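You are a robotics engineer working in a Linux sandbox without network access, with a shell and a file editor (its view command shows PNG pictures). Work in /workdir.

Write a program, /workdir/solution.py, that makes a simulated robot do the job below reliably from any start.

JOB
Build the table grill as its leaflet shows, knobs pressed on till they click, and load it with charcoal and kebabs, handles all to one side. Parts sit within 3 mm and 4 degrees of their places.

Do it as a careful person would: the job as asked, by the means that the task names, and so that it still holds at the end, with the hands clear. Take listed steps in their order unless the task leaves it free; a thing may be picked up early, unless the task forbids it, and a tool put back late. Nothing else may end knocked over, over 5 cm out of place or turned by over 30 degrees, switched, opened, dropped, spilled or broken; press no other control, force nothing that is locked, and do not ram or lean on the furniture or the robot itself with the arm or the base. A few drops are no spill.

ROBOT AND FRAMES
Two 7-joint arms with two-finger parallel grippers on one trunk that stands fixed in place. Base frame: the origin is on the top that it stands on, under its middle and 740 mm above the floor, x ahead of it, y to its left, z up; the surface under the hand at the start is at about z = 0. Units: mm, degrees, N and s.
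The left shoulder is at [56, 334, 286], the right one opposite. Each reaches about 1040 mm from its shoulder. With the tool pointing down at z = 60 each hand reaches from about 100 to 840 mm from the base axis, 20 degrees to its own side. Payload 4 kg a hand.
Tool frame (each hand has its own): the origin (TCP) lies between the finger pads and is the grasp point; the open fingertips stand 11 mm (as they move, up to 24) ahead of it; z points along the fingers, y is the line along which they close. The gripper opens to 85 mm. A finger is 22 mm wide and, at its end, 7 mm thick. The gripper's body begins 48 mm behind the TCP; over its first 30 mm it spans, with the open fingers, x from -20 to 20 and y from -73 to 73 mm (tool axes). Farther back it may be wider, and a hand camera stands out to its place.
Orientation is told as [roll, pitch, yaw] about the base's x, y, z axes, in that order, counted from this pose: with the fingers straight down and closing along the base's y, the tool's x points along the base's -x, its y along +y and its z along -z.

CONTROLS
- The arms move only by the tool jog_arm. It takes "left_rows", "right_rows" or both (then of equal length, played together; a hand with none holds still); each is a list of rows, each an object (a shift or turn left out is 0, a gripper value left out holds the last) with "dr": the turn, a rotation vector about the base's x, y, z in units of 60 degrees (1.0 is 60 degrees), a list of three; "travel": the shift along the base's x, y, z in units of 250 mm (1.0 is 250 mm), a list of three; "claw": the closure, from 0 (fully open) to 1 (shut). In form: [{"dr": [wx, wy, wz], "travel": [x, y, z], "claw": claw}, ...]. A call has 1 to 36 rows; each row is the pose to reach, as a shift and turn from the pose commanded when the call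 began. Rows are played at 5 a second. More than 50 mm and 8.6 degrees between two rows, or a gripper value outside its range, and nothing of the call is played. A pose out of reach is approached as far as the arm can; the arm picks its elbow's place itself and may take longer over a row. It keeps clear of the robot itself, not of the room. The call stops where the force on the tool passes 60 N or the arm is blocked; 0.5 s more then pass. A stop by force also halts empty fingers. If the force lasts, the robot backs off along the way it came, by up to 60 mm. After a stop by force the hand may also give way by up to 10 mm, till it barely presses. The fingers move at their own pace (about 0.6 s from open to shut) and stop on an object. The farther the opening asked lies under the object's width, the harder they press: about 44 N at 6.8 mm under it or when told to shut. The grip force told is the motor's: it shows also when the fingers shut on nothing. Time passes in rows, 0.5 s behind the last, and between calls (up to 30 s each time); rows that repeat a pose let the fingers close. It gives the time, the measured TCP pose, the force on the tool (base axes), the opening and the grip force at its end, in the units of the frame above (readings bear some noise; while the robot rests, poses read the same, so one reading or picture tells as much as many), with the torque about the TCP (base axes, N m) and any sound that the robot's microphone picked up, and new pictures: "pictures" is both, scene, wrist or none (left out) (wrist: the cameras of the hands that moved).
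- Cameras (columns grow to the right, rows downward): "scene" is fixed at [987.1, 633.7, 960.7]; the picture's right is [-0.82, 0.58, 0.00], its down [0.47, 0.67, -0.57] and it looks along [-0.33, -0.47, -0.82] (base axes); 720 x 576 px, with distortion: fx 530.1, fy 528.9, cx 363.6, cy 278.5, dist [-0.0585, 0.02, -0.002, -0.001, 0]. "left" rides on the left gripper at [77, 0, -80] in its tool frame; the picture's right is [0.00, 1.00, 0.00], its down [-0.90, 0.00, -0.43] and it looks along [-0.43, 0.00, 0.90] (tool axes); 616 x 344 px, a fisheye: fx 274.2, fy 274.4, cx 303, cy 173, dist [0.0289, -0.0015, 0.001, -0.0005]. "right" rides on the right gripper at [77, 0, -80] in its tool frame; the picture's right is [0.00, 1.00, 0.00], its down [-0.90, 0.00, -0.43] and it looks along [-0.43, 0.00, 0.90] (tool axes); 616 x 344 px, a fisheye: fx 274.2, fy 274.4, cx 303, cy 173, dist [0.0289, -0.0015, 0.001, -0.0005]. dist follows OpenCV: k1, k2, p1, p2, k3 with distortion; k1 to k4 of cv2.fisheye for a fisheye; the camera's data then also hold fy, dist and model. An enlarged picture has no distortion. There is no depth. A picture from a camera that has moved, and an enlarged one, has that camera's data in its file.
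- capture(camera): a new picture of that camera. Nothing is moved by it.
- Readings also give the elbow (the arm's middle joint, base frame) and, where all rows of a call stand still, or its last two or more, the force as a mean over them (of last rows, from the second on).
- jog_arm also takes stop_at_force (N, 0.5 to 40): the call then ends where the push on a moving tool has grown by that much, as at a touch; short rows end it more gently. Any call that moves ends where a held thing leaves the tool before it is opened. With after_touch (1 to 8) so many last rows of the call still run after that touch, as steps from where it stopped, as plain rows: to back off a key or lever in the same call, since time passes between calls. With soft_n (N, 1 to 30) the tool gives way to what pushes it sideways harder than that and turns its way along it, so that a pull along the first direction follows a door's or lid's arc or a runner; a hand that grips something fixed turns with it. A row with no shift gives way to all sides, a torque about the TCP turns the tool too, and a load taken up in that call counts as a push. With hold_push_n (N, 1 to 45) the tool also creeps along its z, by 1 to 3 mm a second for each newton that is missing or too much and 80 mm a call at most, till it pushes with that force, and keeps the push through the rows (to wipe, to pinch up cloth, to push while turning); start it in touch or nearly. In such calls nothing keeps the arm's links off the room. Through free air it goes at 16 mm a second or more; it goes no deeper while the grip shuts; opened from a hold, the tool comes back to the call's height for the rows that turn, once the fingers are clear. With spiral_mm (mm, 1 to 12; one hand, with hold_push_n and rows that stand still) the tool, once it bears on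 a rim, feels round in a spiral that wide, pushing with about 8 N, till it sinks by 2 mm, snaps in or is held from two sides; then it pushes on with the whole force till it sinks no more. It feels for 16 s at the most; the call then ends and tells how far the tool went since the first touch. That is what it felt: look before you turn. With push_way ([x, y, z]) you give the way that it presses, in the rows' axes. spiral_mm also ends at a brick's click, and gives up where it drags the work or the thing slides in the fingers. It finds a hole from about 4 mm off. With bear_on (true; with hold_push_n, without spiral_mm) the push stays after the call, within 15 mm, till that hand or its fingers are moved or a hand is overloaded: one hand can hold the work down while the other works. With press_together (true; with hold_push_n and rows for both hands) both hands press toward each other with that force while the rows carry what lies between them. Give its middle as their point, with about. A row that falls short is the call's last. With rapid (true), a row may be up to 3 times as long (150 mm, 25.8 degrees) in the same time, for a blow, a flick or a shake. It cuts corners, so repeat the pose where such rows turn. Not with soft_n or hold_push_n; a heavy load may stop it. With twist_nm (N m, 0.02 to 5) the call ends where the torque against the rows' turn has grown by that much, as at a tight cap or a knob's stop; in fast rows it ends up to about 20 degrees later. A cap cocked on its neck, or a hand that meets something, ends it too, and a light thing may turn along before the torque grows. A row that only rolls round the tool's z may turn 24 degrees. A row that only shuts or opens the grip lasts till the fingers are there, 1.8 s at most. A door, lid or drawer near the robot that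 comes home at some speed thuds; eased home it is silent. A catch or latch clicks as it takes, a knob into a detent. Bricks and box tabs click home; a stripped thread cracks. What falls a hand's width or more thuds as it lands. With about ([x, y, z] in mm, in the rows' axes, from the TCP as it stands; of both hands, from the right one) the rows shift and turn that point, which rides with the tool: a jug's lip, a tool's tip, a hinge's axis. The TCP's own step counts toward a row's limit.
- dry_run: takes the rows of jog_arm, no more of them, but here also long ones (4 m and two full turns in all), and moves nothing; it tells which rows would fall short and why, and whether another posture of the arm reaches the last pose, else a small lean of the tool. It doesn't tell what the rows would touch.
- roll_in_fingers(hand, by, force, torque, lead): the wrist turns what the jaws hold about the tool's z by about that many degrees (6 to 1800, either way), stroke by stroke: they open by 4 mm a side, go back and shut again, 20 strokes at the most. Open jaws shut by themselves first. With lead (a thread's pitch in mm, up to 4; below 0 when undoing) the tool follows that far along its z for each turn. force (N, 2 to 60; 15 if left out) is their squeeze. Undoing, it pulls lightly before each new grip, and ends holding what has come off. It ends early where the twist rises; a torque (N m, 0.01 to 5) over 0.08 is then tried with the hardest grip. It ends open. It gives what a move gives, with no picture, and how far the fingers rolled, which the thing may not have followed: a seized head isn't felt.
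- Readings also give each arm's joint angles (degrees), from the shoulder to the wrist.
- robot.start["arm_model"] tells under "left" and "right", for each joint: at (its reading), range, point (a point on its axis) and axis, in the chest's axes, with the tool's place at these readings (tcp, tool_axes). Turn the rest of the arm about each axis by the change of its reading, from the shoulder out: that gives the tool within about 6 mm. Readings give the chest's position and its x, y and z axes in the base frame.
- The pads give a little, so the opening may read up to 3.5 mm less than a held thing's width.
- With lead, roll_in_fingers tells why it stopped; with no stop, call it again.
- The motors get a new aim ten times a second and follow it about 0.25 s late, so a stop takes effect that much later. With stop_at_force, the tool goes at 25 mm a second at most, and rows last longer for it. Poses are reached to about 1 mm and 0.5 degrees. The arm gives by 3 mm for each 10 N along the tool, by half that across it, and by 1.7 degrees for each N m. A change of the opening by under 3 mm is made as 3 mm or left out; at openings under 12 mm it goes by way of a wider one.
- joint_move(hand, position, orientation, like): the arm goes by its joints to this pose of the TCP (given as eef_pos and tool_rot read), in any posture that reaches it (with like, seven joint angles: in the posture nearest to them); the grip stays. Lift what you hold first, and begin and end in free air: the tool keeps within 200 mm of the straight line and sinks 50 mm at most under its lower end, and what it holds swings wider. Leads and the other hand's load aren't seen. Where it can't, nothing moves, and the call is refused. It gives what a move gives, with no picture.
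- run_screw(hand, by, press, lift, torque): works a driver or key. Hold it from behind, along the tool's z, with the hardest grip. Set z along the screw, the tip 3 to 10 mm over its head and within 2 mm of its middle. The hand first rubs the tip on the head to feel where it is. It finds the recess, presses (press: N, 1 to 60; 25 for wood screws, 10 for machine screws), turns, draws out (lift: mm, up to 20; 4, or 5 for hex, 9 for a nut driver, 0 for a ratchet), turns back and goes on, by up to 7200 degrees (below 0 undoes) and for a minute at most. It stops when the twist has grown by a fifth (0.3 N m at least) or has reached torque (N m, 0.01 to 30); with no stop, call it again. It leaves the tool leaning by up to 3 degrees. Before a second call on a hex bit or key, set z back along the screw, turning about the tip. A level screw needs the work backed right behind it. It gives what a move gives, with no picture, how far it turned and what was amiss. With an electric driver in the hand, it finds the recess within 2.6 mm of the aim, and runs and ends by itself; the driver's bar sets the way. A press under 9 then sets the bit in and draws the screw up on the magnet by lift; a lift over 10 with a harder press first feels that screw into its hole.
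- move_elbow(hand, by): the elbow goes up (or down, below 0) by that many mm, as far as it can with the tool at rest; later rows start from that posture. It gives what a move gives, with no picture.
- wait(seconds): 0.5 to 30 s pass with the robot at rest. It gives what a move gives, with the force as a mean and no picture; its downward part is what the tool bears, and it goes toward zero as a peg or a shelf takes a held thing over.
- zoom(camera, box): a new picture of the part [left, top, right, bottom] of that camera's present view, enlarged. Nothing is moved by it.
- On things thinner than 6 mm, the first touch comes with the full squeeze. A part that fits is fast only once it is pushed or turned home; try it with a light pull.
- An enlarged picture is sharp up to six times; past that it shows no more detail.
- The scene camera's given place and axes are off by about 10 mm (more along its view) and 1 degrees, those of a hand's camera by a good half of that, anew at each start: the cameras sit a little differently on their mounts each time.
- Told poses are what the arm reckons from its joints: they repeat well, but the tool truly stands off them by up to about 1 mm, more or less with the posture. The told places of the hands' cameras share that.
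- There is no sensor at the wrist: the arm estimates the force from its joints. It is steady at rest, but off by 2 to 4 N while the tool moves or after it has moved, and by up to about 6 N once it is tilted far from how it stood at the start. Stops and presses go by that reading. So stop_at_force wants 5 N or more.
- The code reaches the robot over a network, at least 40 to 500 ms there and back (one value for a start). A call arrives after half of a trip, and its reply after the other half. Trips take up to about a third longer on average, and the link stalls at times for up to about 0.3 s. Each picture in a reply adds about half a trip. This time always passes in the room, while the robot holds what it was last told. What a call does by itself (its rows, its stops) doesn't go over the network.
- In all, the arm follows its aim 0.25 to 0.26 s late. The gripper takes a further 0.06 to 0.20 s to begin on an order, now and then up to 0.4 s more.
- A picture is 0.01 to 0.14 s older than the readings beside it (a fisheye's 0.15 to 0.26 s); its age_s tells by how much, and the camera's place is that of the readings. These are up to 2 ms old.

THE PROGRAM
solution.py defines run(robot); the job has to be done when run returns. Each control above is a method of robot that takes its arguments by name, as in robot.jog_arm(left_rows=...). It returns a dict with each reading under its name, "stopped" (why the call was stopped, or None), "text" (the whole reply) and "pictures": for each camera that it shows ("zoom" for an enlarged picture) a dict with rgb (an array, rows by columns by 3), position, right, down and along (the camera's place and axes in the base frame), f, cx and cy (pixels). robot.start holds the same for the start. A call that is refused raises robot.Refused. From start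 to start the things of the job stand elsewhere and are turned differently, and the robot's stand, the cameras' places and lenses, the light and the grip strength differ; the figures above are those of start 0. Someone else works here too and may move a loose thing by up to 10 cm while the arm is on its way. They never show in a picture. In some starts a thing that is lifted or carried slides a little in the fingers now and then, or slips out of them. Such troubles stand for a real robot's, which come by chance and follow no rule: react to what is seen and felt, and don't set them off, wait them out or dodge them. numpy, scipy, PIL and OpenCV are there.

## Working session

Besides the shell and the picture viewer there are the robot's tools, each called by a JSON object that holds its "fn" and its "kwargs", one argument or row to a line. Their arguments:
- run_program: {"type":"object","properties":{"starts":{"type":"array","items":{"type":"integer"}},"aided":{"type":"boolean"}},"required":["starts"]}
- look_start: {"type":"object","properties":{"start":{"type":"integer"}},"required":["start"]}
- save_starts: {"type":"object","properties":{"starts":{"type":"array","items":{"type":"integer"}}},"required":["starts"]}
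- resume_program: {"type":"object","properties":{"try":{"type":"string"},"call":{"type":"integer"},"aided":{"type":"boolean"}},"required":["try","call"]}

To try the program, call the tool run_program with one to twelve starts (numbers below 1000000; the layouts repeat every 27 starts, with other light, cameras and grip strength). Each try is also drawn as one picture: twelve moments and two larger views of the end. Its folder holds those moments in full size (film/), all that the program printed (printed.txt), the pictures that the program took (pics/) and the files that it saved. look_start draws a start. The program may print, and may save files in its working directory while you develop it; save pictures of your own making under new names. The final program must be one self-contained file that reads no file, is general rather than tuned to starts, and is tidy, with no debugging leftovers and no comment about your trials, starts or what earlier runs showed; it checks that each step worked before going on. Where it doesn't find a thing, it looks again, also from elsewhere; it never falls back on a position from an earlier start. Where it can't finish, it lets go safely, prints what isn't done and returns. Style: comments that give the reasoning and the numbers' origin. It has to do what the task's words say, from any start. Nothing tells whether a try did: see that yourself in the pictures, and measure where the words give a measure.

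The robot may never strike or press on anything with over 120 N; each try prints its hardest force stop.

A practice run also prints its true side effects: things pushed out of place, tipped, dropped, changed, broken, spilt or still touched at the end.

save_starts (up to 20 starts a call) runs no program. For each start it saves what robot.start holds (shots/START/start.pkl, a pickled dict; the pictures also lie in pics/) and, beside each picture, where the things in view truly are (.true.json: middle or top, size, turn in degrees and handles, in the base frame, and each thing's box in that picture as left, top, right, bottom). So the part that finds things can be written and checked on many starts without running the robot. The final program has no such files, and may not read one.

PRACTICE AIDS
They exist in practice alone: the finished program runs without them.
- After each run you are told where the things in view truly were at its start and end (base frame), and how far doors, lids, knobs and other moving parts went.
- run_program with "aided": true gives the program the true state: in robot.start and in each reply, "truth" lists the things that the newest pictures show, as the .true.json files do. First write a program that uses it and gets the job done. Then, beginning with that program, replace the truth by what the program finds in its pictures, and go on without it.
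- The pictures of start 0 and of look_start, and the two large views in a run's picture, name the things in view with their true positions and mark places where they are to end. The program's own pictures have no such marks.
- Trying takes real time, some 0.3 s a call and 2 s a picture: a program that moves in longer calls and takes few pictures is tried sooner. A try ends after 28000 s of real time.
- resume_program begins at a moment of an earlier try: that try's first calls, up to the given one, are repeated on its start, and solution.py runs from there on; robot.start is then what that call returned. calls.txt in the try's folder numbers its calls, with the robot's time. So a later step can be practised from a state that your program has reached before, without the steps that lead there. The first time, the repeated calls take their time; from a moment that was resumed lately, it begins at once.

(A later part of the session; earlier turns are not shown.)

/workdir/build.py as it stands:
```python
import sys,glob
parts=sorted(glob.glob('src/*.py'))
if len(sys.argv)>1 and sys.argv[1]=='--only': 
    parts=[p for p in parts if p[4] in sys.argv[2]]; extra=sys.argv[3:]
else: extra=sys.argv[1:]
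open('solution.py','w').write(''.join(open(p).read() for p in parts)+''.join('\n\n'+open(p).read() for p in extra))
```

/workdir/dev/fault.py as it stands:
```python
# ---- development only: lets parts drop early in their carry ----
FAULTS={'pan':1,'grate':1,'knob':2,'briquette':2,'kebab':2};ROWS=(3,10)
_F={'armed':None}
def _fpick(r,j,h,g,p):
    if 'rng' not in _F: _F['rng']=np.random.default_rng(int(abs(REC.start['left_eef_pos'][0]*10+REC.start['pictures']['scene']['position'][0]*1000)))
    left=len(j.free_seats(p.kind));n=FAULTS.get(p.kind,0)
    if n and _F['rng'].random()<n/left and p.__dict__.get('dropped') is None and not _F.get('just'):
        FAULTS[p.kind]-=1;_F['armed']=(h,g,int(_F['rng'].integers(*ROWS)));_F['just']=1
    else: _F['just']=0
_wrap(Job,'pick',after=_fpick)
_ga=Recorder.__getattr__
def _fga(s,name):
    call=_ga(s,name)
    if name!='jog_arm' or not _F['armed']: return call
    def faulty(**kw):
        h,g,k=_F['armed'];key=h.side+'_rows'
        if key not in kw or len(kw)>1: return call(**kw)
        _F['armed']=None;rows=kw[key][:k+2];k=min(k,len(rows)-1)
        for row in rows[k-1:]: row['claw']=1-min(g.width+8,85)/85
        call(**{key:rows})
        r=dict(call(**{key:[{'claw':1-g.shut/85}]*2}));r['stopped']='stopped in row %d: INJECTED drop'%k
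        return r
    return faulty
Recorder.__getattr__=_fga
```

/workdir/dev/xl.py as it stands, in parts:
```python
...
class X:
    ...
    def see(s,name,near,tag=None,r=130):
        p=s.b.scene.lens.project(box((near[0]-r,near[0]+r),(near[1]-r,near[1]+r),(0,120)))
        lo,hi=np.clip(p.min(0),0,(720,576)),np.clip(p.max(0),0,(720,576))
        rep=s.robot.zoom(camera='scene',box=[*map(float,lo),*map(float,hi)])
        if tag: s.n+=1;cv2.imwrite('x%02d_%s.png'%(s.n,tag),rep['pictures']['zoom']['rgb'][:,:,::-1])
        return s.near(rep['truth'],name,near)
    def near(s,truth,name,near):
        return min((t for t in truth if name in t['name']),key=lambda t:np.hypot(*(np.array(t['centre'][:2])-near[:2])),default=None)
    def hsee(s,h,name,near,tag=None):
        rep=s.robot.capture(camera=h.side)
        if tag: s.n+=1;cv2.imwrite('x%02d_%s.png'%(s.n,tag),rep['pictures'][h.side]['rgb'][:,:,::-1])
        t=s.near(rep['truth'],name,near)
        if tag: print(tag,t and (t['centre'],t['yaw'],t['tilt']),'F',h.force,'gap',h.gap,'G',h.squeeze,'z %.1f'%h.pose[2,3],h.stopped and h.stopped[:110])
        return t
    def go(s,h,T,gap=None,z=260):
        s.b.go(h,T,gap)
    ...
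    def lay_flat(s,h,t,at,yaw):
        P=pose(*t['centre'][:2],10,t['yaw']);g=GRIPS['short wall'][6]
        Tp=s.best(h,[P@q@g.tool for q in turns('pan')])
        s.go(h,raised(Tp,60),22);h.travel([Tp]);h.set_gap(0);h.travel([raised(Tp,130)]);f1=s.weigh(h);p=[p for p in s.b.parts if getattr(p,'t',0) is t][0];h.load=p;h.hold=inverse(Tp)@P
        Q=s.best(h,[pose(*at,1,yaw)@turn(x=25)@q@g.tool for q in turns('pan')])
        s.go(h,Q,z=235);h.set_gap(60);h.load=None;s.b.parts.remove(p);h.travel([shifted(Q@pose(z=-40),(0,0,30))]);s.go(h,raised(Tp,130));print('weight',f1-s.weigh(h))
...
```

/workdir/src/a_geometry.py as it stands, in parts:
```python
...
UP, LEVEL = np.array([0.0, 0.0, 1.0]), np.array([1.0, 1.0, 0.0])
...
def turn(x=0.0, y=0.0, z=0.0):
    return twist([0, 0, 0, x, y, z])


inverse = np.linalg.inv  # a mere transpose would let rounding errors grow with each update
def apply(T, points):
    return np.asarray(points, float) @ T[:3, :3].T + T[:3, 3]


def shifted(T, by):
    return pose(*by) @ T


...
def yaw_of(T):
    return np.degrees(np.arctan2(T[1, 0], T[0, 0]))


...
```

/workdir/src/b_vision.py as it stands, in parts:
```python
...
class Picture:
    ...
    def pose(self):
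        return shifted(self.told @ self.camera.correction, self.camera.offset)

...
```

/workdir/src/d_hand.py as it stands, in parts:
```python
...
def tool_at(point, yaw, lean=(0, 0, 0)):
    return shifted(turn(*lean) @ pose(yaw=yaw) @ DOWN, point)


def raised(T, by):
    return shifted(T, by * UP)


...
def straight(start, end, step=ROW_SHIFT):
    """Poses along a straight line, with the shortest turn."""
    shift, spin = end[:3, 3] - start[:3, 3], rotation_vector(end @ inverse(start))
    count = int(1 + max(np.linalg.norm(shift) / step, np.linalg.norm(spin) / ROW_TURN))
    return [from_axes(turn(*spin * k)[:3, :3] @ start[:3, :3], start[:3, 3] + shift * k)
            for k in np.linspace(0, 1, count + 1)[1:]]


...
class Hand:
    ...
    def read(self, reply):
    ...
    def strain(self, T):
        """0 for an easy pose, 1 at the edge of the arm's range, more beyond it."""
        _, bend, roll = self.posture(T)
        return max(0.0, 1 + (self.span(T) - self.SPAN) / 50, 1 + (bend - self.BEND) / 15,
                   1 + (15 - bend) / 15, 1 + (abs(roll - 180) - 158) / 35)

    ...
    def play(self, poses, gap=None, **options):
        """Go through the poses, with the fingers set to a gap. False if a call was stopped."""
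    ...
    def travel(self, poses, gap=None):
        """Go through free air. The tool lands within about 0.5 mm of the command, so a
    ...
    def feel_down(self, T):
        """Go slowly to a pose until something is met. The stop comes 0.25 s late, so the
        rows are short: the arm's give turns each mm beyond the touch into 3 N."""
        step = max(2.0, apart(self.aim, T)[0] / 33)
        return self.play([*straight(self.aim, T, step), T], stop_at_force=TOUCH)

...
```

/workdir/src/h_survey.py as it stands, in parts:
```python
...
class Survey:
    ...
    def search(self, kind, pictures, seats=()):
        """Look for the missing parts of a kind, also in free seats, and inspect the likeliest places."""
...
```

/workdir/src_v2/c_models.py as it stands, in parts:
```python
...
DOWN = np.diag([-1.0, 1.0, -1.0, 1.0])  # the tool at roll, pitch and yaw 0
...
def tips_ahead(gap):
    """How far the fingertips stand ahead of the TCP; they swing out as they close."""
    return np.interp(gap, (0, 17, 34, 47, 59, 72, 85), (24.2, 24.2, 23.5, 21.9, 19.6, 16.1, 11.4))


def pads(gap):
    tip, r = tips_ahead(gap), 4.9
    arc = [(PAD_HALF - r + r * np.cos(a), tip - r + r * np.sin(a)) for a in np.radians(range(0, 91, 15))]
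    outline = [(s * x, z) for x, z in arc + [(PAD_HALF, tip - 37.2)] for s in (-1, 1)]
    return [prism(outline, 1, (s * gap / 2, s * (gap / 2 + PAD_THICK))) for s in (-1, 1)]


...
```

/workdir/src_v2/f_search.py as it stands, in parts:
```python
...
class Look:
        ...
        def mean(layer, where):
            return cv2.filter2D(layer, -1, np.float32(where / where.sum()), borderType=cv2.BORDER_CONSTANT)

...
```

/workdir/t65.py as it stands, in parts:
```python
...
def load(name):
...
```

```bash
cd /workdir; cat > dev/x5.py <<'E'
def tips(T,gap): 
    return apply(T,np.vstack(pads(gap)))[:,2].min()
def run(robot):
    x=X(robot);h=x.R
    walls=[p for p in x.b.parts if 'wall' in p.kind]
    rack=pose(*np.mean([p.middle for p in walls],0)*LEVEL,yaw_of(walls[0].pose))
    if rack[0,1]>0: rack=rack@pose(yaw=180)
    H=rack@pose(0,83,0)   # y outward, toward the robot
    print('H',H[:3,3],yaw_of(H))
    t=x.near(x.truth,'long',(500,-212))
    c=apply(H,(0,30,0))
    x.lay_flat(h,t,c[:2],-90)
    view=tool_at(apply(H,(0,80,150)),-90)
    for gap,phi,d in ((30,8,3),(30,8,5),(30,8,2),(20,10,4)):
        x.go(h,view,gap)
        t=x.hsee(h,'long',apply(H,(0,60,0)),'flat')
        far=apply(inverse(H),t['centre'])[1]+45
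        yaw=min((0,180),key=lambda a:h.strain(H@pose(0,90,24,a)@DOWN))
        def at(y,z,phi=phi): return H@pose(0,y,z)@turn(x=-phi)@pose(0,-gap/2,tips_ahead(gap),yaw)@DOWN
        x.go(h,at(far+10,10),gap);h.feel_down(at(far+10,-6))
        z0=tips(h.pose,gap);print('table',z0,h.force)
        h.travel([at(far+10,z0+0.3)])
        h.play(straight(h.aim,at(80,z0+0.3),2),stop_at_force=12)
        e=apply(inverse(H)@h.pose,[(0,gap/2,tips_ahead(gap)),(0,-gap/2,tips_ahead(gap))]);y0=e[:,1].max();print('edge',e)
        x.hsee(h,'long',c,'touch')
        def arc(a): 
            a=np.radians(a);return at(y0-90+3*np.sin(a)+(90-d)*np.cos(a),z0+0.3+(90-d)*np.sin(a))
        h.play([arc(0)]*2);x.hsee(h,'long',c,'press')
        last=0
        for a in (10,30,50,65):
            h.play([arc(b) for b in np.arange(last+5,a+1,5)]);last=a
            t=x.hsee(h,'long',c,'a%d'%a);x.see('long',apply(H,(0,45,0)),'s%d'%a,70)
            if t['centre'][2]<5: break
        else:
            h.play([shifted(arc(65),apply(H,(0,3*k,-2*k))-H[:3,3]) for k in range(1,5)])
            t=x.hsee(h,'long',c,'eased');x.see('long',apply(H,(0,45,0)),'eased',70)
            h.play([shifted(h.aim,apply(H,(0,8*k,-4*k))-H[:3,3]) for k in range(1,9)])
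        h.travel([raised(h.aim,80)])
    print([ (t['name'],t['centre']) for t in robot.capture(camera='scene')['truth'] if 'wall' in t['name']])
E
python build.py dev/xl.py dev/x5.py
```

```text
(no output)
```

{"fn": "run_program", "kwargs": {
  "starts": [12],
  "aided": true
}}

```text
start 12: the program ran to its end; ended at 133 s after 71 calls; force stops 0; side effects: none; picture: runs/033_start12/film.png
truly, at the start (base frame, mm): black grill frame middle [563.0, 101.0, 60.0], turned 91.0 degrees; steel ash pan middle [770.0, -292.0, 10.0], turned 93.0 degrees; iron coal grate middle [379.0, 409.0, 13.0], turned 18.0 degrees; long grill wall middle [556.0, -210.0, 55.0], turned 89.0 degrees; short grill wall middle [640.0, -212.0, 55.0], turned 89.0 degrees; long grill wall middle [514.0, -210.0, 55.0], turned 89.0 degrees; short grill wall middle [598.0, -211.0, 55.0], turned 89.0 degrees; charcoal briquette middle [665.0, -71.0, 14.0], turned -87.0 degrees; charcoal briquette middle [779.0, -109.0, 14.0], turned -42.0 degrees; charcoal briquette middle [783.0, 26.0, 14.0], turned -105.0 degrees; charcoal briquette middle [709.0, 144.0, 14.0], turned 93.0 degrees; charcoal briquette middle [720.0, 210.0, 14.0], turned 178.0 degrees; seekh kebab middle [672.0, 312.0, 16.0], turned 90.0 degrees; seekh kebab middle [672.0, 368.0, 16.0], turned 90.0 degrees; seekh kebab middle [671.0, 424.0, 16.0], turned 90.0 degrees; seekh kebab middle [671.0, 480.0, 16.0], turned 90.0 degrees
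truly, at the end (base frame, mm): black grill frame middle [563.0, 101.0, 60.0], turned 91.0 degrees; steel ash pan middle [770.0, -292.0, 10.0], turned 93.0 degrees; iron coal grate middle [379.0, 409.0, 13.0], turned 18.0 degrees; long grill wall middle [566.0, -211.0, 55.0], turned 89.0 degrees; short grill wall middle [650.0, -212.0, 55.0], turned 89.0 degrees; long grill wall middle [459.0, -209.0, 2.0], turned -91.0 degrees; short grill wall middle [608.0, -212.0, 55.0], turned 89.0 degrees; charcoal briquette middle [665.0, -71.0, 14.0], turned -87.0 degrees; charcoal briquette middle [779.0, -109.0, 14.0], turned -42.0 degrees; charcoal briquette middle [783.0, 26.0, 14.0], turned -105.0 degrees; charcoal briquette middle [709.0, 144.0, 14.0], turned 93.0 degrees; charcoal briquette middle [720.0, 210.0, 14.0], turned 178.0 degrees; seekh kebab middle [672.0, 312.0, 16.0], turned 90.0 degrees; seekh kebab middle [672.0, 368.0, 16.0], turned 90.0 degrees; seekh kebab middle [671.0, 424.0, 16.0], turned 90.0 degrees; seekh kebab middle [671.0, 480.0, 16.0], turned 90.0 degrees
  elbow [ 185.9 -368.8  684.9] [-14.2  18.9 -46.9  98.4  14.6  69.  143.6] [ 419.2 -188.7  265.3] False
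H [ 494.  -209.3    0. ] 89.0
  elbow [ 185.9 -368.8  684.9] [-14.1  18.9 -46.9  98.3  14.6  69.  143.5] [ 420.5 -189.8  265.2] False
weight [ 0.7  1.2 -2. ]
flat ([437.0, -208.0, 2.0], -90.0, 90) F [ 0.5 -0.3  0.9] gap 30.4 G 0.0 z 149.8 False
table -0.46350263731142505 [-1.2 -0.8  2. ]
edge [[ 0.4 82.6  0.3]
 [ 0.5 52.8  4.3]]
touch ([454.0, -209.0, 2.0], -91.0, 90) F [-4.1 -0.7  5.9] gap 30.8 G 2.0 z 25.8 False
press ([454.0, -209.0, 2.0], -91.0, 90) F [-4.  -0.8  5.9] gap 30.8 G 2.0 z 25.9 False
a10 ([456.0, -209.0, 2.0], -91.0, 90) F [-0.3  0.2  0.1] gap 30.4 G 0.1 z 40.9 False
flat ([456.0, -209.0, 2.0], -91.0, 90) F [ 0.5 -0.7 -0.1] gap 30.4 G 0.0 z 149.6 False
table -0.4741088691058657 [-0.1 -0.7  2.5]
edge [[-0.6 81.6  0.4]
 [-0.7 51.8  4.4]]
touch ([456.0, -209.0, 2.0], -91.0, 90) F [-3.2  0.9  5.4] gap 30.8 G 2.0 z 25.9 False
press ([458.0, -209.0, 2.0], -91.0, 90) F [-4.4  1.1  5.7] gap 30.8 G 2.2 z 25.8 False
a10 ([459.0, -209.0, 2.0], -91.0, 90) F [-0.3 -0.2  1.3] gap 30.4 G 0.0 z 40.2 False
flat ([459.0, -209.0, 2.0], -91.0, 90) F [ 0.8 -0.4  0. ] gap 30.4 G 0.0 z 149.7 False
table -0.24248466070424612 [ 0.2 -0.7  2.1]
edge [[ 0.2 80.2  0.4]
 [ 0.3 50.5  4.5]]
touch ([459.0, -209.0, 2.0], -91.0, 90) F [-1.9 -0.9  4.3] gap 30.4 G 1.6 z 25.9 False
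press ([459.0, -209.0, 2.0], -91.0, 90) F [-2.3 -0.8  4.2] gap 30.4 G 0.4 z 26.0 False
a10 ([459.0, -209.0, 2.0], -91.0, 90) F [-0.3 -0.4  0.7] gap 30.4 G 0.1 z 39.7 False
flat ([459.0, -209.0, 2.0], -91.0, 90) F [0.  0.2 0.7] gap 20.3 G 0.1 z 149.8 False
table -0.3947142546856597 [-1.1 -0.6  2.3]
edge [[-1.  81.   0.7]
 [-1.  61.3  4.2]]
touch ([459.0, -209.0, 2.0], -91.0, 90) F [-2.8 -0.3  5.7] gap 20.9 G 1.6 z 26.2 False
press ([459.0, -209.0, 2.0], -91.0, 90) F [-3.2 -0.9  5.6] gap 20.9 G 1.6 z 26.3 False
a10 ([459.0, -209.0, 2.0], -91.0, 90) F [1.3 0.1 0.6] gap 20.3 G 0.1 z 39.7 False
[('long grill wall', [566.0, -211.0, 55.0]), ('short grill wall', [650.0, -212.0, 55.0]), ('long grill wall', [459.0, -209.0, 2.0]), ('short grill wall', [608.0, -212.0, 55.0])]
```

```bash
cd /workdir; python build.py dev/log.py dev/trace.py
```

```text
(no output)
```

{"fn": "run_program", "kwargs": {
  "starts": [40,41,42,43,44,45],
  "aided": true
}}

```text
start 40: the program ran to its end; ended at 858 s after 380 calls; force stops 0; side effects: none; picture: runs/034_start40/film.png
truly, at the start (base frame, mm): black grill frame middle [534.0, 81.0, 60.0], turned 96.0 degrees; steel ash pan middle [727.0, -232.0, 10.0], turned 101.0 degrees; iron coal grate middle [443.0, 372.0, 13.0], turned 81.0 degrees; long grill wall middle [487.0, -251.0, 55.0], turned 112.0 degrees; short grill wall middle [565.0, -219.0, 55.0], turned 112.0 degrees; long grill wall middle [448.0, -267.0, 55.0], turned 112.0 degrees; short grill wall middle [526.0, -235.0, 55.0], turned 112.0 degrees; charcoal briquette middle [797.0, -3.0, 14.0], turned 98.0 degrees; charcoal briquette middle [720.0, 8.0, 14.0], turned 76.0 degrees; charcoal briquette middle [819.0, 210.0, 14.0], turned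 -169.0 degrees; charcoal briquette middle [776.0, 89.0, 14.0], turned 77.0 degrees; charcoal briquette middle [744.0, 164.0, 14.0], turned -80.0 degrees; seekh kebab middle [685.0, 296.0, 16.0], turned 90.0 degrees; seekh kebab middle [685.0, 352.0, 16.0], turned 90.0 degrees; seekh kebab middle [685.0, 408.0, 16.0], turned 90.0 degrees; seekh kebab middle [685.0, 464.0, 16.0], turned 90.0 degrees
truly, at the end (base frame, mm): black grill frame middle [534.0, 81.0, 60.0], turned 96.0 degrees; steel ash pan middle [534.0, 81.0, 28.0], turned 96.0 degrees; iron coal grate middle [535.0, 81.0, 45.0], turned 96.0 degrees; long grill wall middle [599.0, 87.0, 63.0], turned -84.0 degrees; short grill wall middle [520.0, 205.0, 63.0], turned 6.0 degrees; long grill wall middle [470.0, 74.0, 63.0], turned -84.0 degrees; short grill wall middle [548.0, -44.0, 63.0], turned -174.0 degrees; charcoal briquette middle [530.0, 123.0, 56.0], turned -84.0 degrees; charcoal briquette middle [535.0, 80.0, 56.0], turned 96.0 degrees; charcoal briquette middle [525.0, 164.0, 56.0], turned -84.0 degrees; charcoal briquette middle [538.0, 39.0, 56.0], turned -84.0 degrees; charcoal briquette middle [543.0, -3.0, 56.0], turned -84.0 degrees; seekh kebab middle [557.0, 58.0, 98.0], turned 96.0 degrees; seekh kebab middle [562.0, 8.0, 98.0], turned 96.0 degrees; seekh kebab middle [546.0, 157.0, 98.0], turned 96.0 degrees; seekh kebab middle [551.0, 107.0, 98.0], turned 95.0 degrees
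The grill is built and loaded.
real 1477 s, cpu 177 s, 380 calls

start 41: the program ran to its end; ended at 918 s after 386 calls; force stops 0; side effects: none; picture: runs/034_start41/film.png
truly, at the start (base frame, mm): black grill frame middle [549.0, 65.0, 60.0], turned 86.0 degrees; steel ash pan middle [760.0, -214.0, 10.0], turned 91.0 degrees; iron coal grate middle [499.0, 376.0, 13.0], turned 93.0 degrees; long grill wall middle [541.0, -235.0, 55.0], turned 104.0 degrees; short grill wall middle [622.0, -215.0, 55.0], turned 104.0 degrees; long grill wall middle [500.0, -245.0, 55.0], turned 104.0 degrees; short grill wall middle [581.0, -225.0, 55.0], turned 104.0 degrees; charcoal briquette middle [793.0, -51.0, 14.0], turned -124.0 degrees; charcoal briquette middle [779.0, 18.0, 14.0], turned 102.0 degrees; charcoal briquette middle [762.0, 79.0, 14.0], turned 83.0 degrees; charcoal briquette middle [796.0, 154.0, 14.0], turned 91.0 degrees; charcoal briquette middle [751.0, 213.0, 14.0], turned 86.0 degrees; seekh kebab middle [705.0, 290.0, 16.0], turned 88.0 degrees; seekh kebab middle [707.0, 346.0, 16.0], turned 88.0 degrees; seekh kebab middle [709.0, 402.0, 16.0], turned 88.0 degrees; seekh kebab middle [711.0, 458.0, 16.0], turned 88.0 degrees
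truly, at the end (base frame, mm): black grill frame middle [549.0, 65.0, 60.0], turned 86.0 degrees; steel ash pan middle [549.0, 64.0, 28.0], turned 86.0 degrees; iron coal grate middle [549.0, 63.0, 45.0], turned 86.0 degrees; long grill wall middle [613.0, 59.0, 63.0], turned 86.0 degrees; short grill wall middle [540.0, -60.0, 63.0], turned 176.0 degrees; long grill wall middle [485.0, 69.0, 63.0], turned -94.0 degrees; short grill wall middle [558.0, 190.0, 63.0], turned -4.0 degrees; charcoal briquette middle [542.0, -19.0, 56.0], turned 86.0 degrees; charcoal briquette middle [556.0, 148.0, 56.0], turned -94.0 degrees; charcoal briquette middle [549.0, 64.0, 56.0], turned -94.0 degrees; charcoal briquette middle [553.0, 107.0, 56.0], turned -94.0 degrees; charcoal briquette middle [546.0, 23.0, 56.0], turned 86.0 degrees; seekh kebab middle [570.0, 88.0, 98.0], turned 86.0 degrees; seekh kebab middle [574.0, 139.0, 98.0], turned 85.0 degrees; seekh kebab middle [564.0, -11.0, 98.0], turned 85.0 degrees; seekh kebab middle [567.0, 39.0, 98.0], turned 86.0 degrees
The grill is built and loaded.
real 1488 s, cpu 189 s, 386 calls

start 42: the program ran to its end; ended at 881 s after 363 calls; force stops 0; side effects: none; picture: runs/034_start42/film.png
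truly, at the start (base frame, mm): black grill frame middle [550.0, 80.0, 60.0], turned 90.0 degrees; steel ash pan middle [735.0, -237.0, 10.0], turned 65.0 degrees; iron coal grate middle [459.0, 387.0, 13.0], turned -92.0 degrees; long grill wall middle [495.0, -241.0, 55.0], turned 96.0 degrees; short grill wall middle [579.0, -233.0, 55.0], turned 96.0 degrees; long grill wall middle [454.0, -245.0, 55.0], turned 96.0 degrees; short grill wall middle [537.0, -237.0, 55.0], turned 96.0 degrees; charcoal briquette middle [683.0, 33.0, 14.0], turned 64.0 degrees; charcoal briquette middle [717.0, 110.0, 14.0], turned 121.0 degrees; charcoal briquette middle [798.0, 89.0, 14.0], turned 144.0 degrees; charcoal briquette middle [438.0, 120.0, 14.0], turned 1.0 degrees; charcoal briquette middle [758.0, 213.0, 14.0], turned 177.0 degrees; seekh kebab middle [700.0, 344.0, 16.0], turned 90.0 degrees; seekh kebab middle [700.0, 400.0, 16.0], turned 90.0 degrees; seekh kebab middle [701.0, 456.0, 16.0], turned 90.0 degrees; seekh kebab middle [701.0, 512.0, 16.0], turned 90.0 degrees
truly, at the end (base frame, mm): black grill frame middle [550.0, 80.0, 60.0], turned 90.0 degrees; steel ash pan middle [550.0, 80.0, 28.0], turned 90.0 degrees; iron coal grate middle [549.0, 79.0, 45.0], turned -90.0 degrees; long grill wall middle [615.0, 80.0, 63.0], turned 90.0 degrees; short grill wall middle [550.0, -44.0, 63.0], turned -180.0 degrees; long grill wall middle [485.0, 80.0, 63.0], turned -90.0 degrees; short grill wall middle [549.0, 205.0, 63.0], turned -180.0 degrees; charcoal briquette middle [550.0, 164.0, 56.0], turned -90.0 degrees; charcoal briquette middle [550.0, 38.0, 56.0], turned 90.0 degrees; charcoal briquette middle [550.0, 80.0, 56.0], turned 90.0 degrees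; charcoal briquette middle [550.0, 122.0, 56.0], turned 90.0 degrees; charcoal briquette middle [551.0, -4.0, 56.0], turned 90.0 degrees; seekh kebab middle [570.0, 56.0, 98.0], turned 90.0 degrees; seekh kebab middle [570.0, 155.0, 98.0], turned 89.0 degrees; seekh kebab middle [571.0, 6.0, 98.0], turned 90.0 degrees; seekh kebab middle [570.0, 105.0, 98.0], turned 90.0 degrees
The grill is built and loaded.
real 1414 s, cpu 120 s, 363 calls

start 43: the program ran to its end; ended at 893 s after 384 calls; force stops 0; side effects: none; picture: runs/034_start43/film.png
truly, at the start (base frame, mm): black grill frame middle [551.0, 62.0, 60.0], turned 89.0 degrees; steel ash pan middle [693.0, -214.0, 10.0], turned 77.0 degrees; iron coal grate middle [463.0, 441.0, 13.0], turned -131.0 degrees; long grill wall middle [477.0, -216.0, 55.0], turned 91.0 degrees; short grill wall middle [561.0, -214.0, 55.0], turned 91.0 degrees; long grill wall middle [435.0, -217.0, 55.0], turned 91.0 degrees; short grill wall middle [519.0, -215.0, 55.0], turned 91.0 degrees; charcoal briquette middle [779.0, -48.0, 14.0], turned 109.0 degrees; charcoal briquette middle [678.0, 42.0, 14.0], turned -118.0 degrees; charcoal briquette middle [820.0, 83.0, 14.0], turned -176.0 degrees; charcoal briquette middle [793.0, 160.0, 14.0], turned 75.0 degrees; charcoal briquette middle [696.0, 136.0, 14.0], turned 147.0 degrees; seekh kebab middle [716.0, 337.0, 16.0], turned 92.0 degrees; seekh kebab middle [714.0, 393.0, 16.0], turned 92.0 degrees; seekh kebab middle [712.0, 449.0, 16.0], turned 92.0 degrees; seekh kebab middle [710.0, 505.0, 16.0], turned 92.0 degrees
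truly, at the end (base frame, mm): black grill frame middle [551.0, 62.0, 60.0], turned 89.0 degrees; steel ash pan middle [551.0, 62.0, 28.0], turned 89.0 degrees; iron coal grate middle [552.0, 62.0, 45.0], turned -91.0 degrees; long grill wall middle [486.0, 63.0, 63.0], turned -91.0 degrees; short grill wall middle [549.0, -62.0, 63.0], turned 179.0 degrees; long grill wall middle [617.0, 62.0, 63.0], turned -91.0 degrees; short grill wall middle [554.0, 187.0, 63.0], turned -1.0 degrees; charcoal briquette middle [551.0, 105.0, 56.0], turned -91.0 degrees; charcoal briquette middle [550.0, 63.0, 56.0], turned 89.0 degrees; charcoal briquette middle [553.0, 146.0, 56.0], turned -91.0 degrees; charcoal briquette middle [551.0, 21.0, 56.0], turned -91.0 degrees; charcoal briquette middle [550.0, -22.0, 56.0], turned 89.0 degrees; seekh kebab middle [571.0, 87.0, 98.0], turned 89.0 degrees; seekh kebab middle [570.0, -13.0, 98.0], turned 89.0 degrees; seekh kebab middle [573.0, 137.0, 98.0], turned 89.0 degrees; seekh kebab middle [571.0, 37.0, 98.0], turned 89.0 degrees
The grill is built and loaded.
real 1576 s, cpu 177 s, 384 calls

start 44: the program ran to its end; ended at 1284 s after 470 calls; force stops 0; side effects: none; picture: runs/034_start44/film.png
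truly, at the start (base frame, mm): black grill frame middle [541.0, 97.0, 60.0], turned 91.0 degrees; steel ash pan middle [715.0, -226.0, 10.0], turned 96.0 degrees; iron coal grate middle [395.0, 445.0, 13.0], turned -2.0 degrees; long grill wall middle [520.0, -220.0, 55.0], turned 85.0 degrees; short grill wall middle [604.0, -227.0, 55.0], turned 85.0 degrees; long grill wall middle [478.0, -217.0, 55.0], turned 85.0 degrees; short grill wall middle [562.0, -223.0, 55.0], turned 85.0 degrees; charcoal briquette middle [762.0, -49.0, 14.0], turned -94.0 degrees; charcoal briquette middle [823.0, 157.0, 14.0], turned -85.0 degrees; charcoal briquette middle [767.0, 50.0, 14.0], turned -108.0 degrees; charcoal briquette middle [690.0, 172.0, 14.0], turned -118.0 degrees; charcoal briquette middle [760.0, 241.0, 14.0], turned 90.0 degrees; seekh kebab middle [686.0, 309.0, 16.0], turned 89.0 degrees; seekh kebab middle [687.0, 365.0, 16.0], turned 89.0 degrees; seekh kebab middle [689.0, 421.0, 16.0], turned 89.0 degrees; seekh kebab middle [690.0, 477.0, 16.0], turned 89.0 degrees
truly, at the end (base frame, mm): black grill frame middle [541.0, 97.0, 60.0], turned 91.0 degrees; steel ash pan middle [541.0, 97.0, 28.0], turned 91.0 degrees; iron coal grate middle [541.0, 96.0, 45.0], turned 91.0 degrees; long grill wall middle [476.0, 96.0, 63.0], turned -89.0 degrees; short grill wall middle [542.0, -28.0, 63.0], turned -180.0 degrees; long grill wall middle [605.0, 97.0, 63.0], turned 91.0 degrees; short grill wall middle [540.0, 222.0, 63.0], turned -180.0 degrees; charcoal briquette middle [540.0, 180.0, 56.0], turned -90.0 degrees; charcoal briquette middle [540.0, 138.0, 56.0], turned -89.0 degrees; charcoal briquette middle [540.0, 97.0, 56.0], turned 90.0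 degrees; charcoal briquette middle [543.0, 13.0, 56.0], turned -89.0 degrees; charcoal briquette middle [541.0, 55.0, 56.0], turned 91.0 degrees; seekh kebab middle [561.0, 72.0, 98.0], turned 90.0 degrees; seekh kebab middle [561.0, 22.0, 98.0], turned 90.0 degrees; seekh kebab middle [560.0, 172.0, 98.0], turned 90.0 degrees; seekh kebab middle [560.0, 122.0, 98.0], turned 90.0 degrees
Trouble: the right arm was stopped in row 4 (right hand): the held thing left the tool
Trouble: the left arm was stopped in row 4 (left hand): the held thing left the tool
The grill is built and loaded.
real 1971 s, cpu 242 s, 470 calls

start 45: the program ran to its end; ended at 749 s after 362 calls; force stops 0; side effects: none; picture: runs/034_start45/film.png
truly, at the start (base frame, mm): black grill frame middle [550.0, 80.0, 60.0], turned 90.0 degrees; steel ash pan middle [729.0, -219.0, 10.0], turned 98.0 degrees; iron coal grate middle [431.0, 423.0, 13.0], turned 166.0 degrees; long grill wall middle [438.0, -243.0, 55.0], turned 93.0 degrees; short grill wall middle [522.0, -238.0, 55.0], turned 93.0 degrees; long grill wall middle [397.0, -246.0, 55.0], turned 93.0 degrees; short grill wall middle [480.0, -241.0, 55.0], turned 93.0 degrees; charcoal briquette middle [741.0, -49.0, 14.0], turned 85.0 degrees; charcoal briquette middle [726.0, 64.0, 14.0], turned -1.0 degrees; charcoal briquette middle [695.0, 192.0, 14.0], turned -49.0 degrees; charcoal briquette middle [769.0, 162.0, 14.0], turned 10.0 degrees; charcoal briquette middle [793.0, 87.0, 14.0], turned -65.0 degrees; seekh kebab middle [701.0, 287.0, 16.0], turned 87.0 degrees; seekh kebab middle [704.0, 343.0, 16.0], turned 87.0 degrees; seekh kebab middle [707.0, 399.0, 16.0], turned 87.0 degrees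; seekh kebab middle [710.0, 455.0, 16.0], turned 87.0 degrees
truly, at the end (base frame, mm): black grill frame middle [550.0, 80.0, 60.0], turned 90.0 degrees; steel ash pan middle [550.0, 80.0, 28.0], turned 90.0 degrees; iron coal grate middle [551.0, 80.0, 45.0], turned 90.0 degrees; long grill wall middle [484.0, 80.0, 63.0], turned -90.0 degrees; short grill wall middle [550.0, -44.0, 63.0], turned 180.0 degrees; long grill wall middle [615.0, 80.0, 63.0], turned 90.0 degrees; short grill wall middle [550.0, 206.0, 63.0], turned 180.0 degrees; charcoal briquette middle [550.0, 122.0, 56.0], turned 90.0 degrees; charcoal briquette middle [550.0, 38.0, 56.0], turned -90.0 degrees; charcoal briquette middle [550.0, -4.0, 56.0], turned -90.0 degrees; charcoal briquette middle [549.0, 165.0, 56.0], turned 90.0 degrees; charcoal briquette middle [551.0, 80.0, 56.0], turned -90.0 degrees; seekh kebab middle [570.0, 55.0, 98.0], turned 89.0 degrees; seekh kebab middle [570.0, 6.0, 98.0], turned 90.0 degrees; seekh kebab middle [569.0, 155.0, 98.0], turned 90.0 degrees; seekh kebab middle [570.0, 105.0, 98.0], turned 89.0 degrees
The grill is built and loaded.
real 1219 s, cpu 119 s, 362 calls
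```

```bash
cd /workdir; grep -h "SEATED" runs/034_start41/dev.log | cut -c1-170 | head -20; python - <<'E'
import glob,re,numpy as np,collections
d=collections.defaultdict(list)
for f in sorted(glob.glob('runs/02[4-9]*/dev.log')+glob.glob('runs/03*/dev.log')):
    kind=None
    for l in open(f):
        m=re.search(r'PICK (\w+( wall)?)',l)
        if m: kind=m.group(1)
        m=re.search(r'SEATED \[(.*?)\] TRUE \[(.*?)\]',l)
        if m:
            t=np.array(m.group(2).split(),float);s=np.array(m.group(1).split(),float)
            d[kind].append((np.hypot(*t[:2]),np.hypot(*s[:2]),f[5:16]))
for k,v in d.items():
    t=np.array([a[0] for a in v]);s=np.array([a[1] for a in v])
    print(k,len(v),'true p50 %.1f p90 %.1f'%tuple(np.percentile(t,[50,90])),'meas p50 %.1f p90 %.1f'%tuple(np.percentile(s,[50,90])),[('%.1f/%.1f'%(a,b),c) for a,b,c in sorted(v)[-5:]])
E
```

```text
 64    measure SEATED [-0.9 0.3 0.1 -0.4 0.2 0.1] TRUE [-1.0 -0.1 0.0] (meas [-0.8 0.4 0.1]) tilt 0 frame [-0.2 0.1 0.7 -0.0] 1.00/118 0.90/469 0.92/122 0.95/535 
 81    measure SEATED [1.4 0.1 0.5 -0.1 0.3 -0.0] TRUE [-2.0 -0.1 -3.0] (meas [-1.5 -0.1 0.5]) tilt 0 frame [-0.3 -0.0 0.5 0.0] 0.99/170 0.98/460 1.00/109 0.94/547 
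 96    measure SEATED [-0.4 0.2 0.6 -0.0 -0.0 -0.0] TRUE [-1.5 0.7 0.0] (meas [-0.5 0.2 0.6]) tilt 0 frame [0.8 0.3 0.7 0.0] 1.00/181 0.86/318 1.00/129 0.94/547 
110    measure SEATED [0.1 0.0 0.1 -0.2 -0.0 0.1] TRUE [-0.5 0.1 0.0] (meas [-0.1 -0.2 0.1]) tilt 0 frame [0.1 -0.0 -0.1 -0.0] 0.99/193 0.77/266 0.97/146 0.93/500 
125    measure SEATED [0.1 0.4 0.5 -0.2 -0.0 -0.2] TRUE [0.3 -0.3 0.0] (meas [0.6 -0.0 0.5]) tilt 0 frame [0.2 0.0 0.3 0.0] 0.99/97 0.86/208 0.97/76 0.96/432 
139    measure SEATED [-0.0 -0.1 0.3 0.1 0.0 -0.0] TRUE [-0.3 0.3 0.0] (meas [0.2 -0.0 0.3]) tilt 0 frame [-0.2 -0.0 -0.6 -0.0] 1.00/80 0.86/243 1.00/42 0.96/450 
222    measure SEATED [-0.4 -0.4 0.2 0.2 -0.1 0.3] TRUE [-0.1 0.1 -0.8] (meas [0.4 -0.4 0.2]) tilt 0 frame [0.3 0.2 0.4 -0.0] 0.87/86 0.92/24 1.00/48 1.00/56 1.00/34 0.95
237    measure SEATED [0.2 -0.3 -0.1 0.5 -0.0 0.4] TRUE [-0.3 1.1 -0.8] (meas [0.4 0.2 -0.1]) tilt 0 frame [0.9 0.4 0.2 0.0] 0.99/88 1.00/68 1.00/49 0.96/50 1.00/26 0.97/
260    measure SEATED [-0.2 -0.6 1.0 -0.1 -0.2 0.2] TRUE [-0.7 -1.2 -0.8] (meas [0.6 -0.2 1.0]) tilt 0 frame [0.4 0.2 0.3 0.0] 0.79/102 0.87/202 1.00/22 1.00/23 1.00/35 1
284    measure SEATED [-0.2 0.3 0.1 0.0 0.1 -0.2] TRUE [-1.0 -0.1 -0.8] (meas [-0.3 -0.2 0.1]) tilt 0 frame [-0.0 -0.2 -0.1 0.0] 0.97/86 0.89/65 1.00/53 1.00/53 1.00/35 0
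307    measure SEATED [-0.9 -0.6 0.1 0.0 -0.0 0.2] TRUE [0.2 -1.1 -0.8] (meas [0.6 -0.9 0.1]) tilt 0 frame [0.1 0.1 0.3 0.0] 0.87/86 0.93/230 1.00/46 1.00/41 1.00/49 0.93
330    measure SEATED [0.5 0.8 0.3 -0.1 -0.2 -0.4] TRUE [-0.4 -0.3 0.0] (meas [0.7 -0.4 0.3]) tilt 0 frame [-0.1 -0.1 0.5 0.0] 0.95/133 0.90/79 0.96/27 0.95/168 0.95/251 
344    measure SEATED [1.0 0.2 1.3 -0.0 0.4 -0.4] TRUE [-0.8 0.2 0.0] (meas [0.1 -1.0 1.1]) tilt 0 frame [-0.3 0.1 0.3 -0.0] 0.97/130 0.90/79 1.00/21 0.99/173 0.96/341 1.
358    measure SEATED [0.5 -0.3 0.6 0.0 -0.1 0.1] TRUE [-1.6 0.1 0.0] (meas [-0.3 -0.5 0.6]) tilt 0 frame [-0.1 0.4 -0.1 0.0] 0.96/132 1.00/80 0.95/38 0.94/172 0.95/281 1
372    measure SEATED [0.5 0.3 1.2 0.0 0.4 0.0] TRUE [0.3 -0.3 0.0] (meas [0.3 -0.6 1.0]) tilt 0 frame [-0.5 0.1 0.5 0.0] 0.96/127 0.99/75 0.97/30 0.99/173 0.93/298 1.00/
pan 41 true p50 1.0 p90 1.4 meas p50 0.6 p90 1.2 [('1.4/1.1', '028_start53'), ('1.4/1.2', '031_start61'), ('1.4/1.6', '024_start18'), ('1.4/0.7', '031_start67'), ('1.4/0.9', '028_start51')]
grate 39 true p50 1.0 p90 1.5 meas p50 0.5 p90 1.1 [('1.4/0.9', '030_start65'), ('2.0/1.1', '024_start7/'), ('2.0/1.8', '028_start53'), ('2.0/1.9', '031_start64'), ('2.0/1.4', '034_start41')]
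long wall 78 true p50 0.9 p90 1.4 meas p50 0.4 p90 0.9 [('1.5/1.4', '024_start12'), ('1.6/0.8', '029_start57'), ('1.6/1.7', '034_start43'), ('1.7/0.4', '034_start41'), ('1.8/1.2', '029_start58')]
short wall 71 true p50 1.0 p90 1.3 meas p50 0.5 p90 0.9 [('1.4/0.3', '030_start61'), ('1.4/0.6', '031_start61'), ('1.4/0.7', '024_start18'), ('1.8/0.2', '024_start12'), ('2.4/0.5', '028_start54')]
briquette 140 true p50 1.0 p90 1.4 meas p50 0.6 p90 1.2 [('1.6/0.8', '030_start65'), ('1.6/0.9', '024_start12'), ('1.7/1.1', '030_start70'), ('1.8/1.0', '031_start64'), ('2.0/1.0', '031_start64')]
kebab 112 true p50 0.7 p90 1.4 meas p50 0.8 p90 1.3 [('1.6/0.6', '034_start41'), ('1.8/0.9', '024_start18'), ('1.8/1.0', '030_start69'), ('1.8/1.2', '034_start42'), ('1.8/2.0', '024_start18')]
```

```bash
cd /workdir; cat > t70.py <<'E'
import pickle,glob,sys,numpy as np
for f in sorted(glob.glob('runs/02[489]*/trace.pkl')+glob.glob('runs/03*/trace.pkl')):
    log=f.replace('trace.pkl','dev.log')
    try:
        if 'left the tool' not in open(log).read(): continue
    except OSError: continue
    prev=None
    with open(f,'rb') as h:
        n=-1
        while True:
            try: name,kw,r=pickle.load(h);n+=1
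            except Exception: break
            if name=='jog_arm':
                s=r.get('stopped') or ''
                if 'left the tool' in s:
                    side='left' if 'left_rows' in kw else 'right';rows=kw[side+'_rows']
                    print(f[5:16],n,side[0],s[11:17],'dt %.1f'%(r['t']-prev['t']),'gap',prev[side+'_finger_gap'],'->',r[side+'_finger_gap'],'G',prev[side+'_grasp_force'],'->',r[side+'_grasp_force'],
                      'moved',np.round(np.array(r[side+'_eef_pos'])-prev[side+'_eef_pos']),'z rows',[int(250*x['travel'][2]) for x in rows[:7]],r.get('heard'))
                prev=r
E
python t70.py
```

```text
024_start19 274 r row 4  dt 1.7 gap 2.6 -> 0.0 G 30.2 -> 27.4 moved [  1.   0. 140.] z rows [46, 93, 140, 140, 140, 140, 140] None
028_start47 193 l row 7  dt 2.8 gap 23.2 -> 0.0 G 36.7 -> 29.9 moved [-22.   3. 160.] z rows [40, 80, 120, 160, 160, 160, 160] thud
028_start47 249 l row 17 dt 4.6 gap 23.2 -> 0.0 G 36.6 -> 29.4 moved [-330.  181.   59.] z rows [40, 80, 80, 80, 80, 80, 80] None
028_start53 75 l row 6  dt 2.1 gap 2.8 -> 0.0 G 32.5 -> 30.4 moved [ 10. -67. 140.] z rows [46, 93, 140, 140, 140, 140, 140] thud
028_start54 167 r row 4  dt 1.5 gap 2.8 -> 0.0 G 25.3 -> 24.3 moved [ -0.   0. 141.] z rows [46, 93, 140, 140, 140, 140, 140] None
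029_start58 373 r row 5  dt 1.6 gap 3.0 -> 0.0 G 27.6 -> 25.6 moved [ -2.  14. 141.] z rows [46, 93, 140, 140, 140, 140, 140] None
030_start65 167 l row 6  dt 2.0 gap 24.7 -> 0.0 G 36.9 -> 21.0 moved [  9.  -4. 160.] z rows [40, 80, 120, 160, 160, 160, 160] thud
030_start66 89 l row 4  dt 1.5 gap 2.8 -> 0.0 G 40.7 -> 36.3 moved [ -0.  -0. 140.] z rows [46, 93, 140, 140, 140, 140, 140] None
030_start66 142 r row 4  dt 1.9 gap 2.8 -> 0.0 G 40.2 -> 36.1 moved [  0.   0. 140.] z rows [46, 93, 140, 140, 140, 140, 140] None
030_start69 149 l row 4  dt 1.5 gap 23.9 -> 0.0 G 35.1 -> 27.8 moved [  0.   1. 140.] z rows [40, 80, 120, 160, 160, 160, 160] None
034_start44 124 r row 4  dt 2.9 gap 2.7 -> 0.0 G 26.7 -> 24.6 moved [ -0.   0. 140.] z rows [40, 80, 120, 160, 160, 160, 160] None
034_start44 225 l row 4  dt 2.1 gap 24.8 -> 0.0 G 31.2 -> 16.4 moved [  0.   0. 150.] z rows [40, 80, 120, 160, 160, 160, 160] None
```

```bash
cd /workdir; sed -i "s/^FAULTS=.*/FAULTS={'pan':1,'grate':1,'knob':2,'briquette':1,'kebab':1};ROWS=(3,9)/" dev/fault.py; python build.py dev/log.py dev/trace.py dev/fault.py; cat ev.sh; df -h . | tail -1
```

```text
#!/bin/bash
# ev.sh RUN FROM TO: the events of a run
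awk -v a=${2:-0} -v b=${3:-9999} '$1>=a && $1<=b' runs/$1/dev.log | grep "PICK\|TROUBLE\|inspect\|down at\|is_there False\|LOST" | sed 's/ (.* hand): the held thing.*//; s/  */ /g; s/merits.*//; s/ cpu.*//; s/TROUBLE in /T:/' | cut -c1-${4:-140}
/dev/vda        252G   12G   70G  15% /
```

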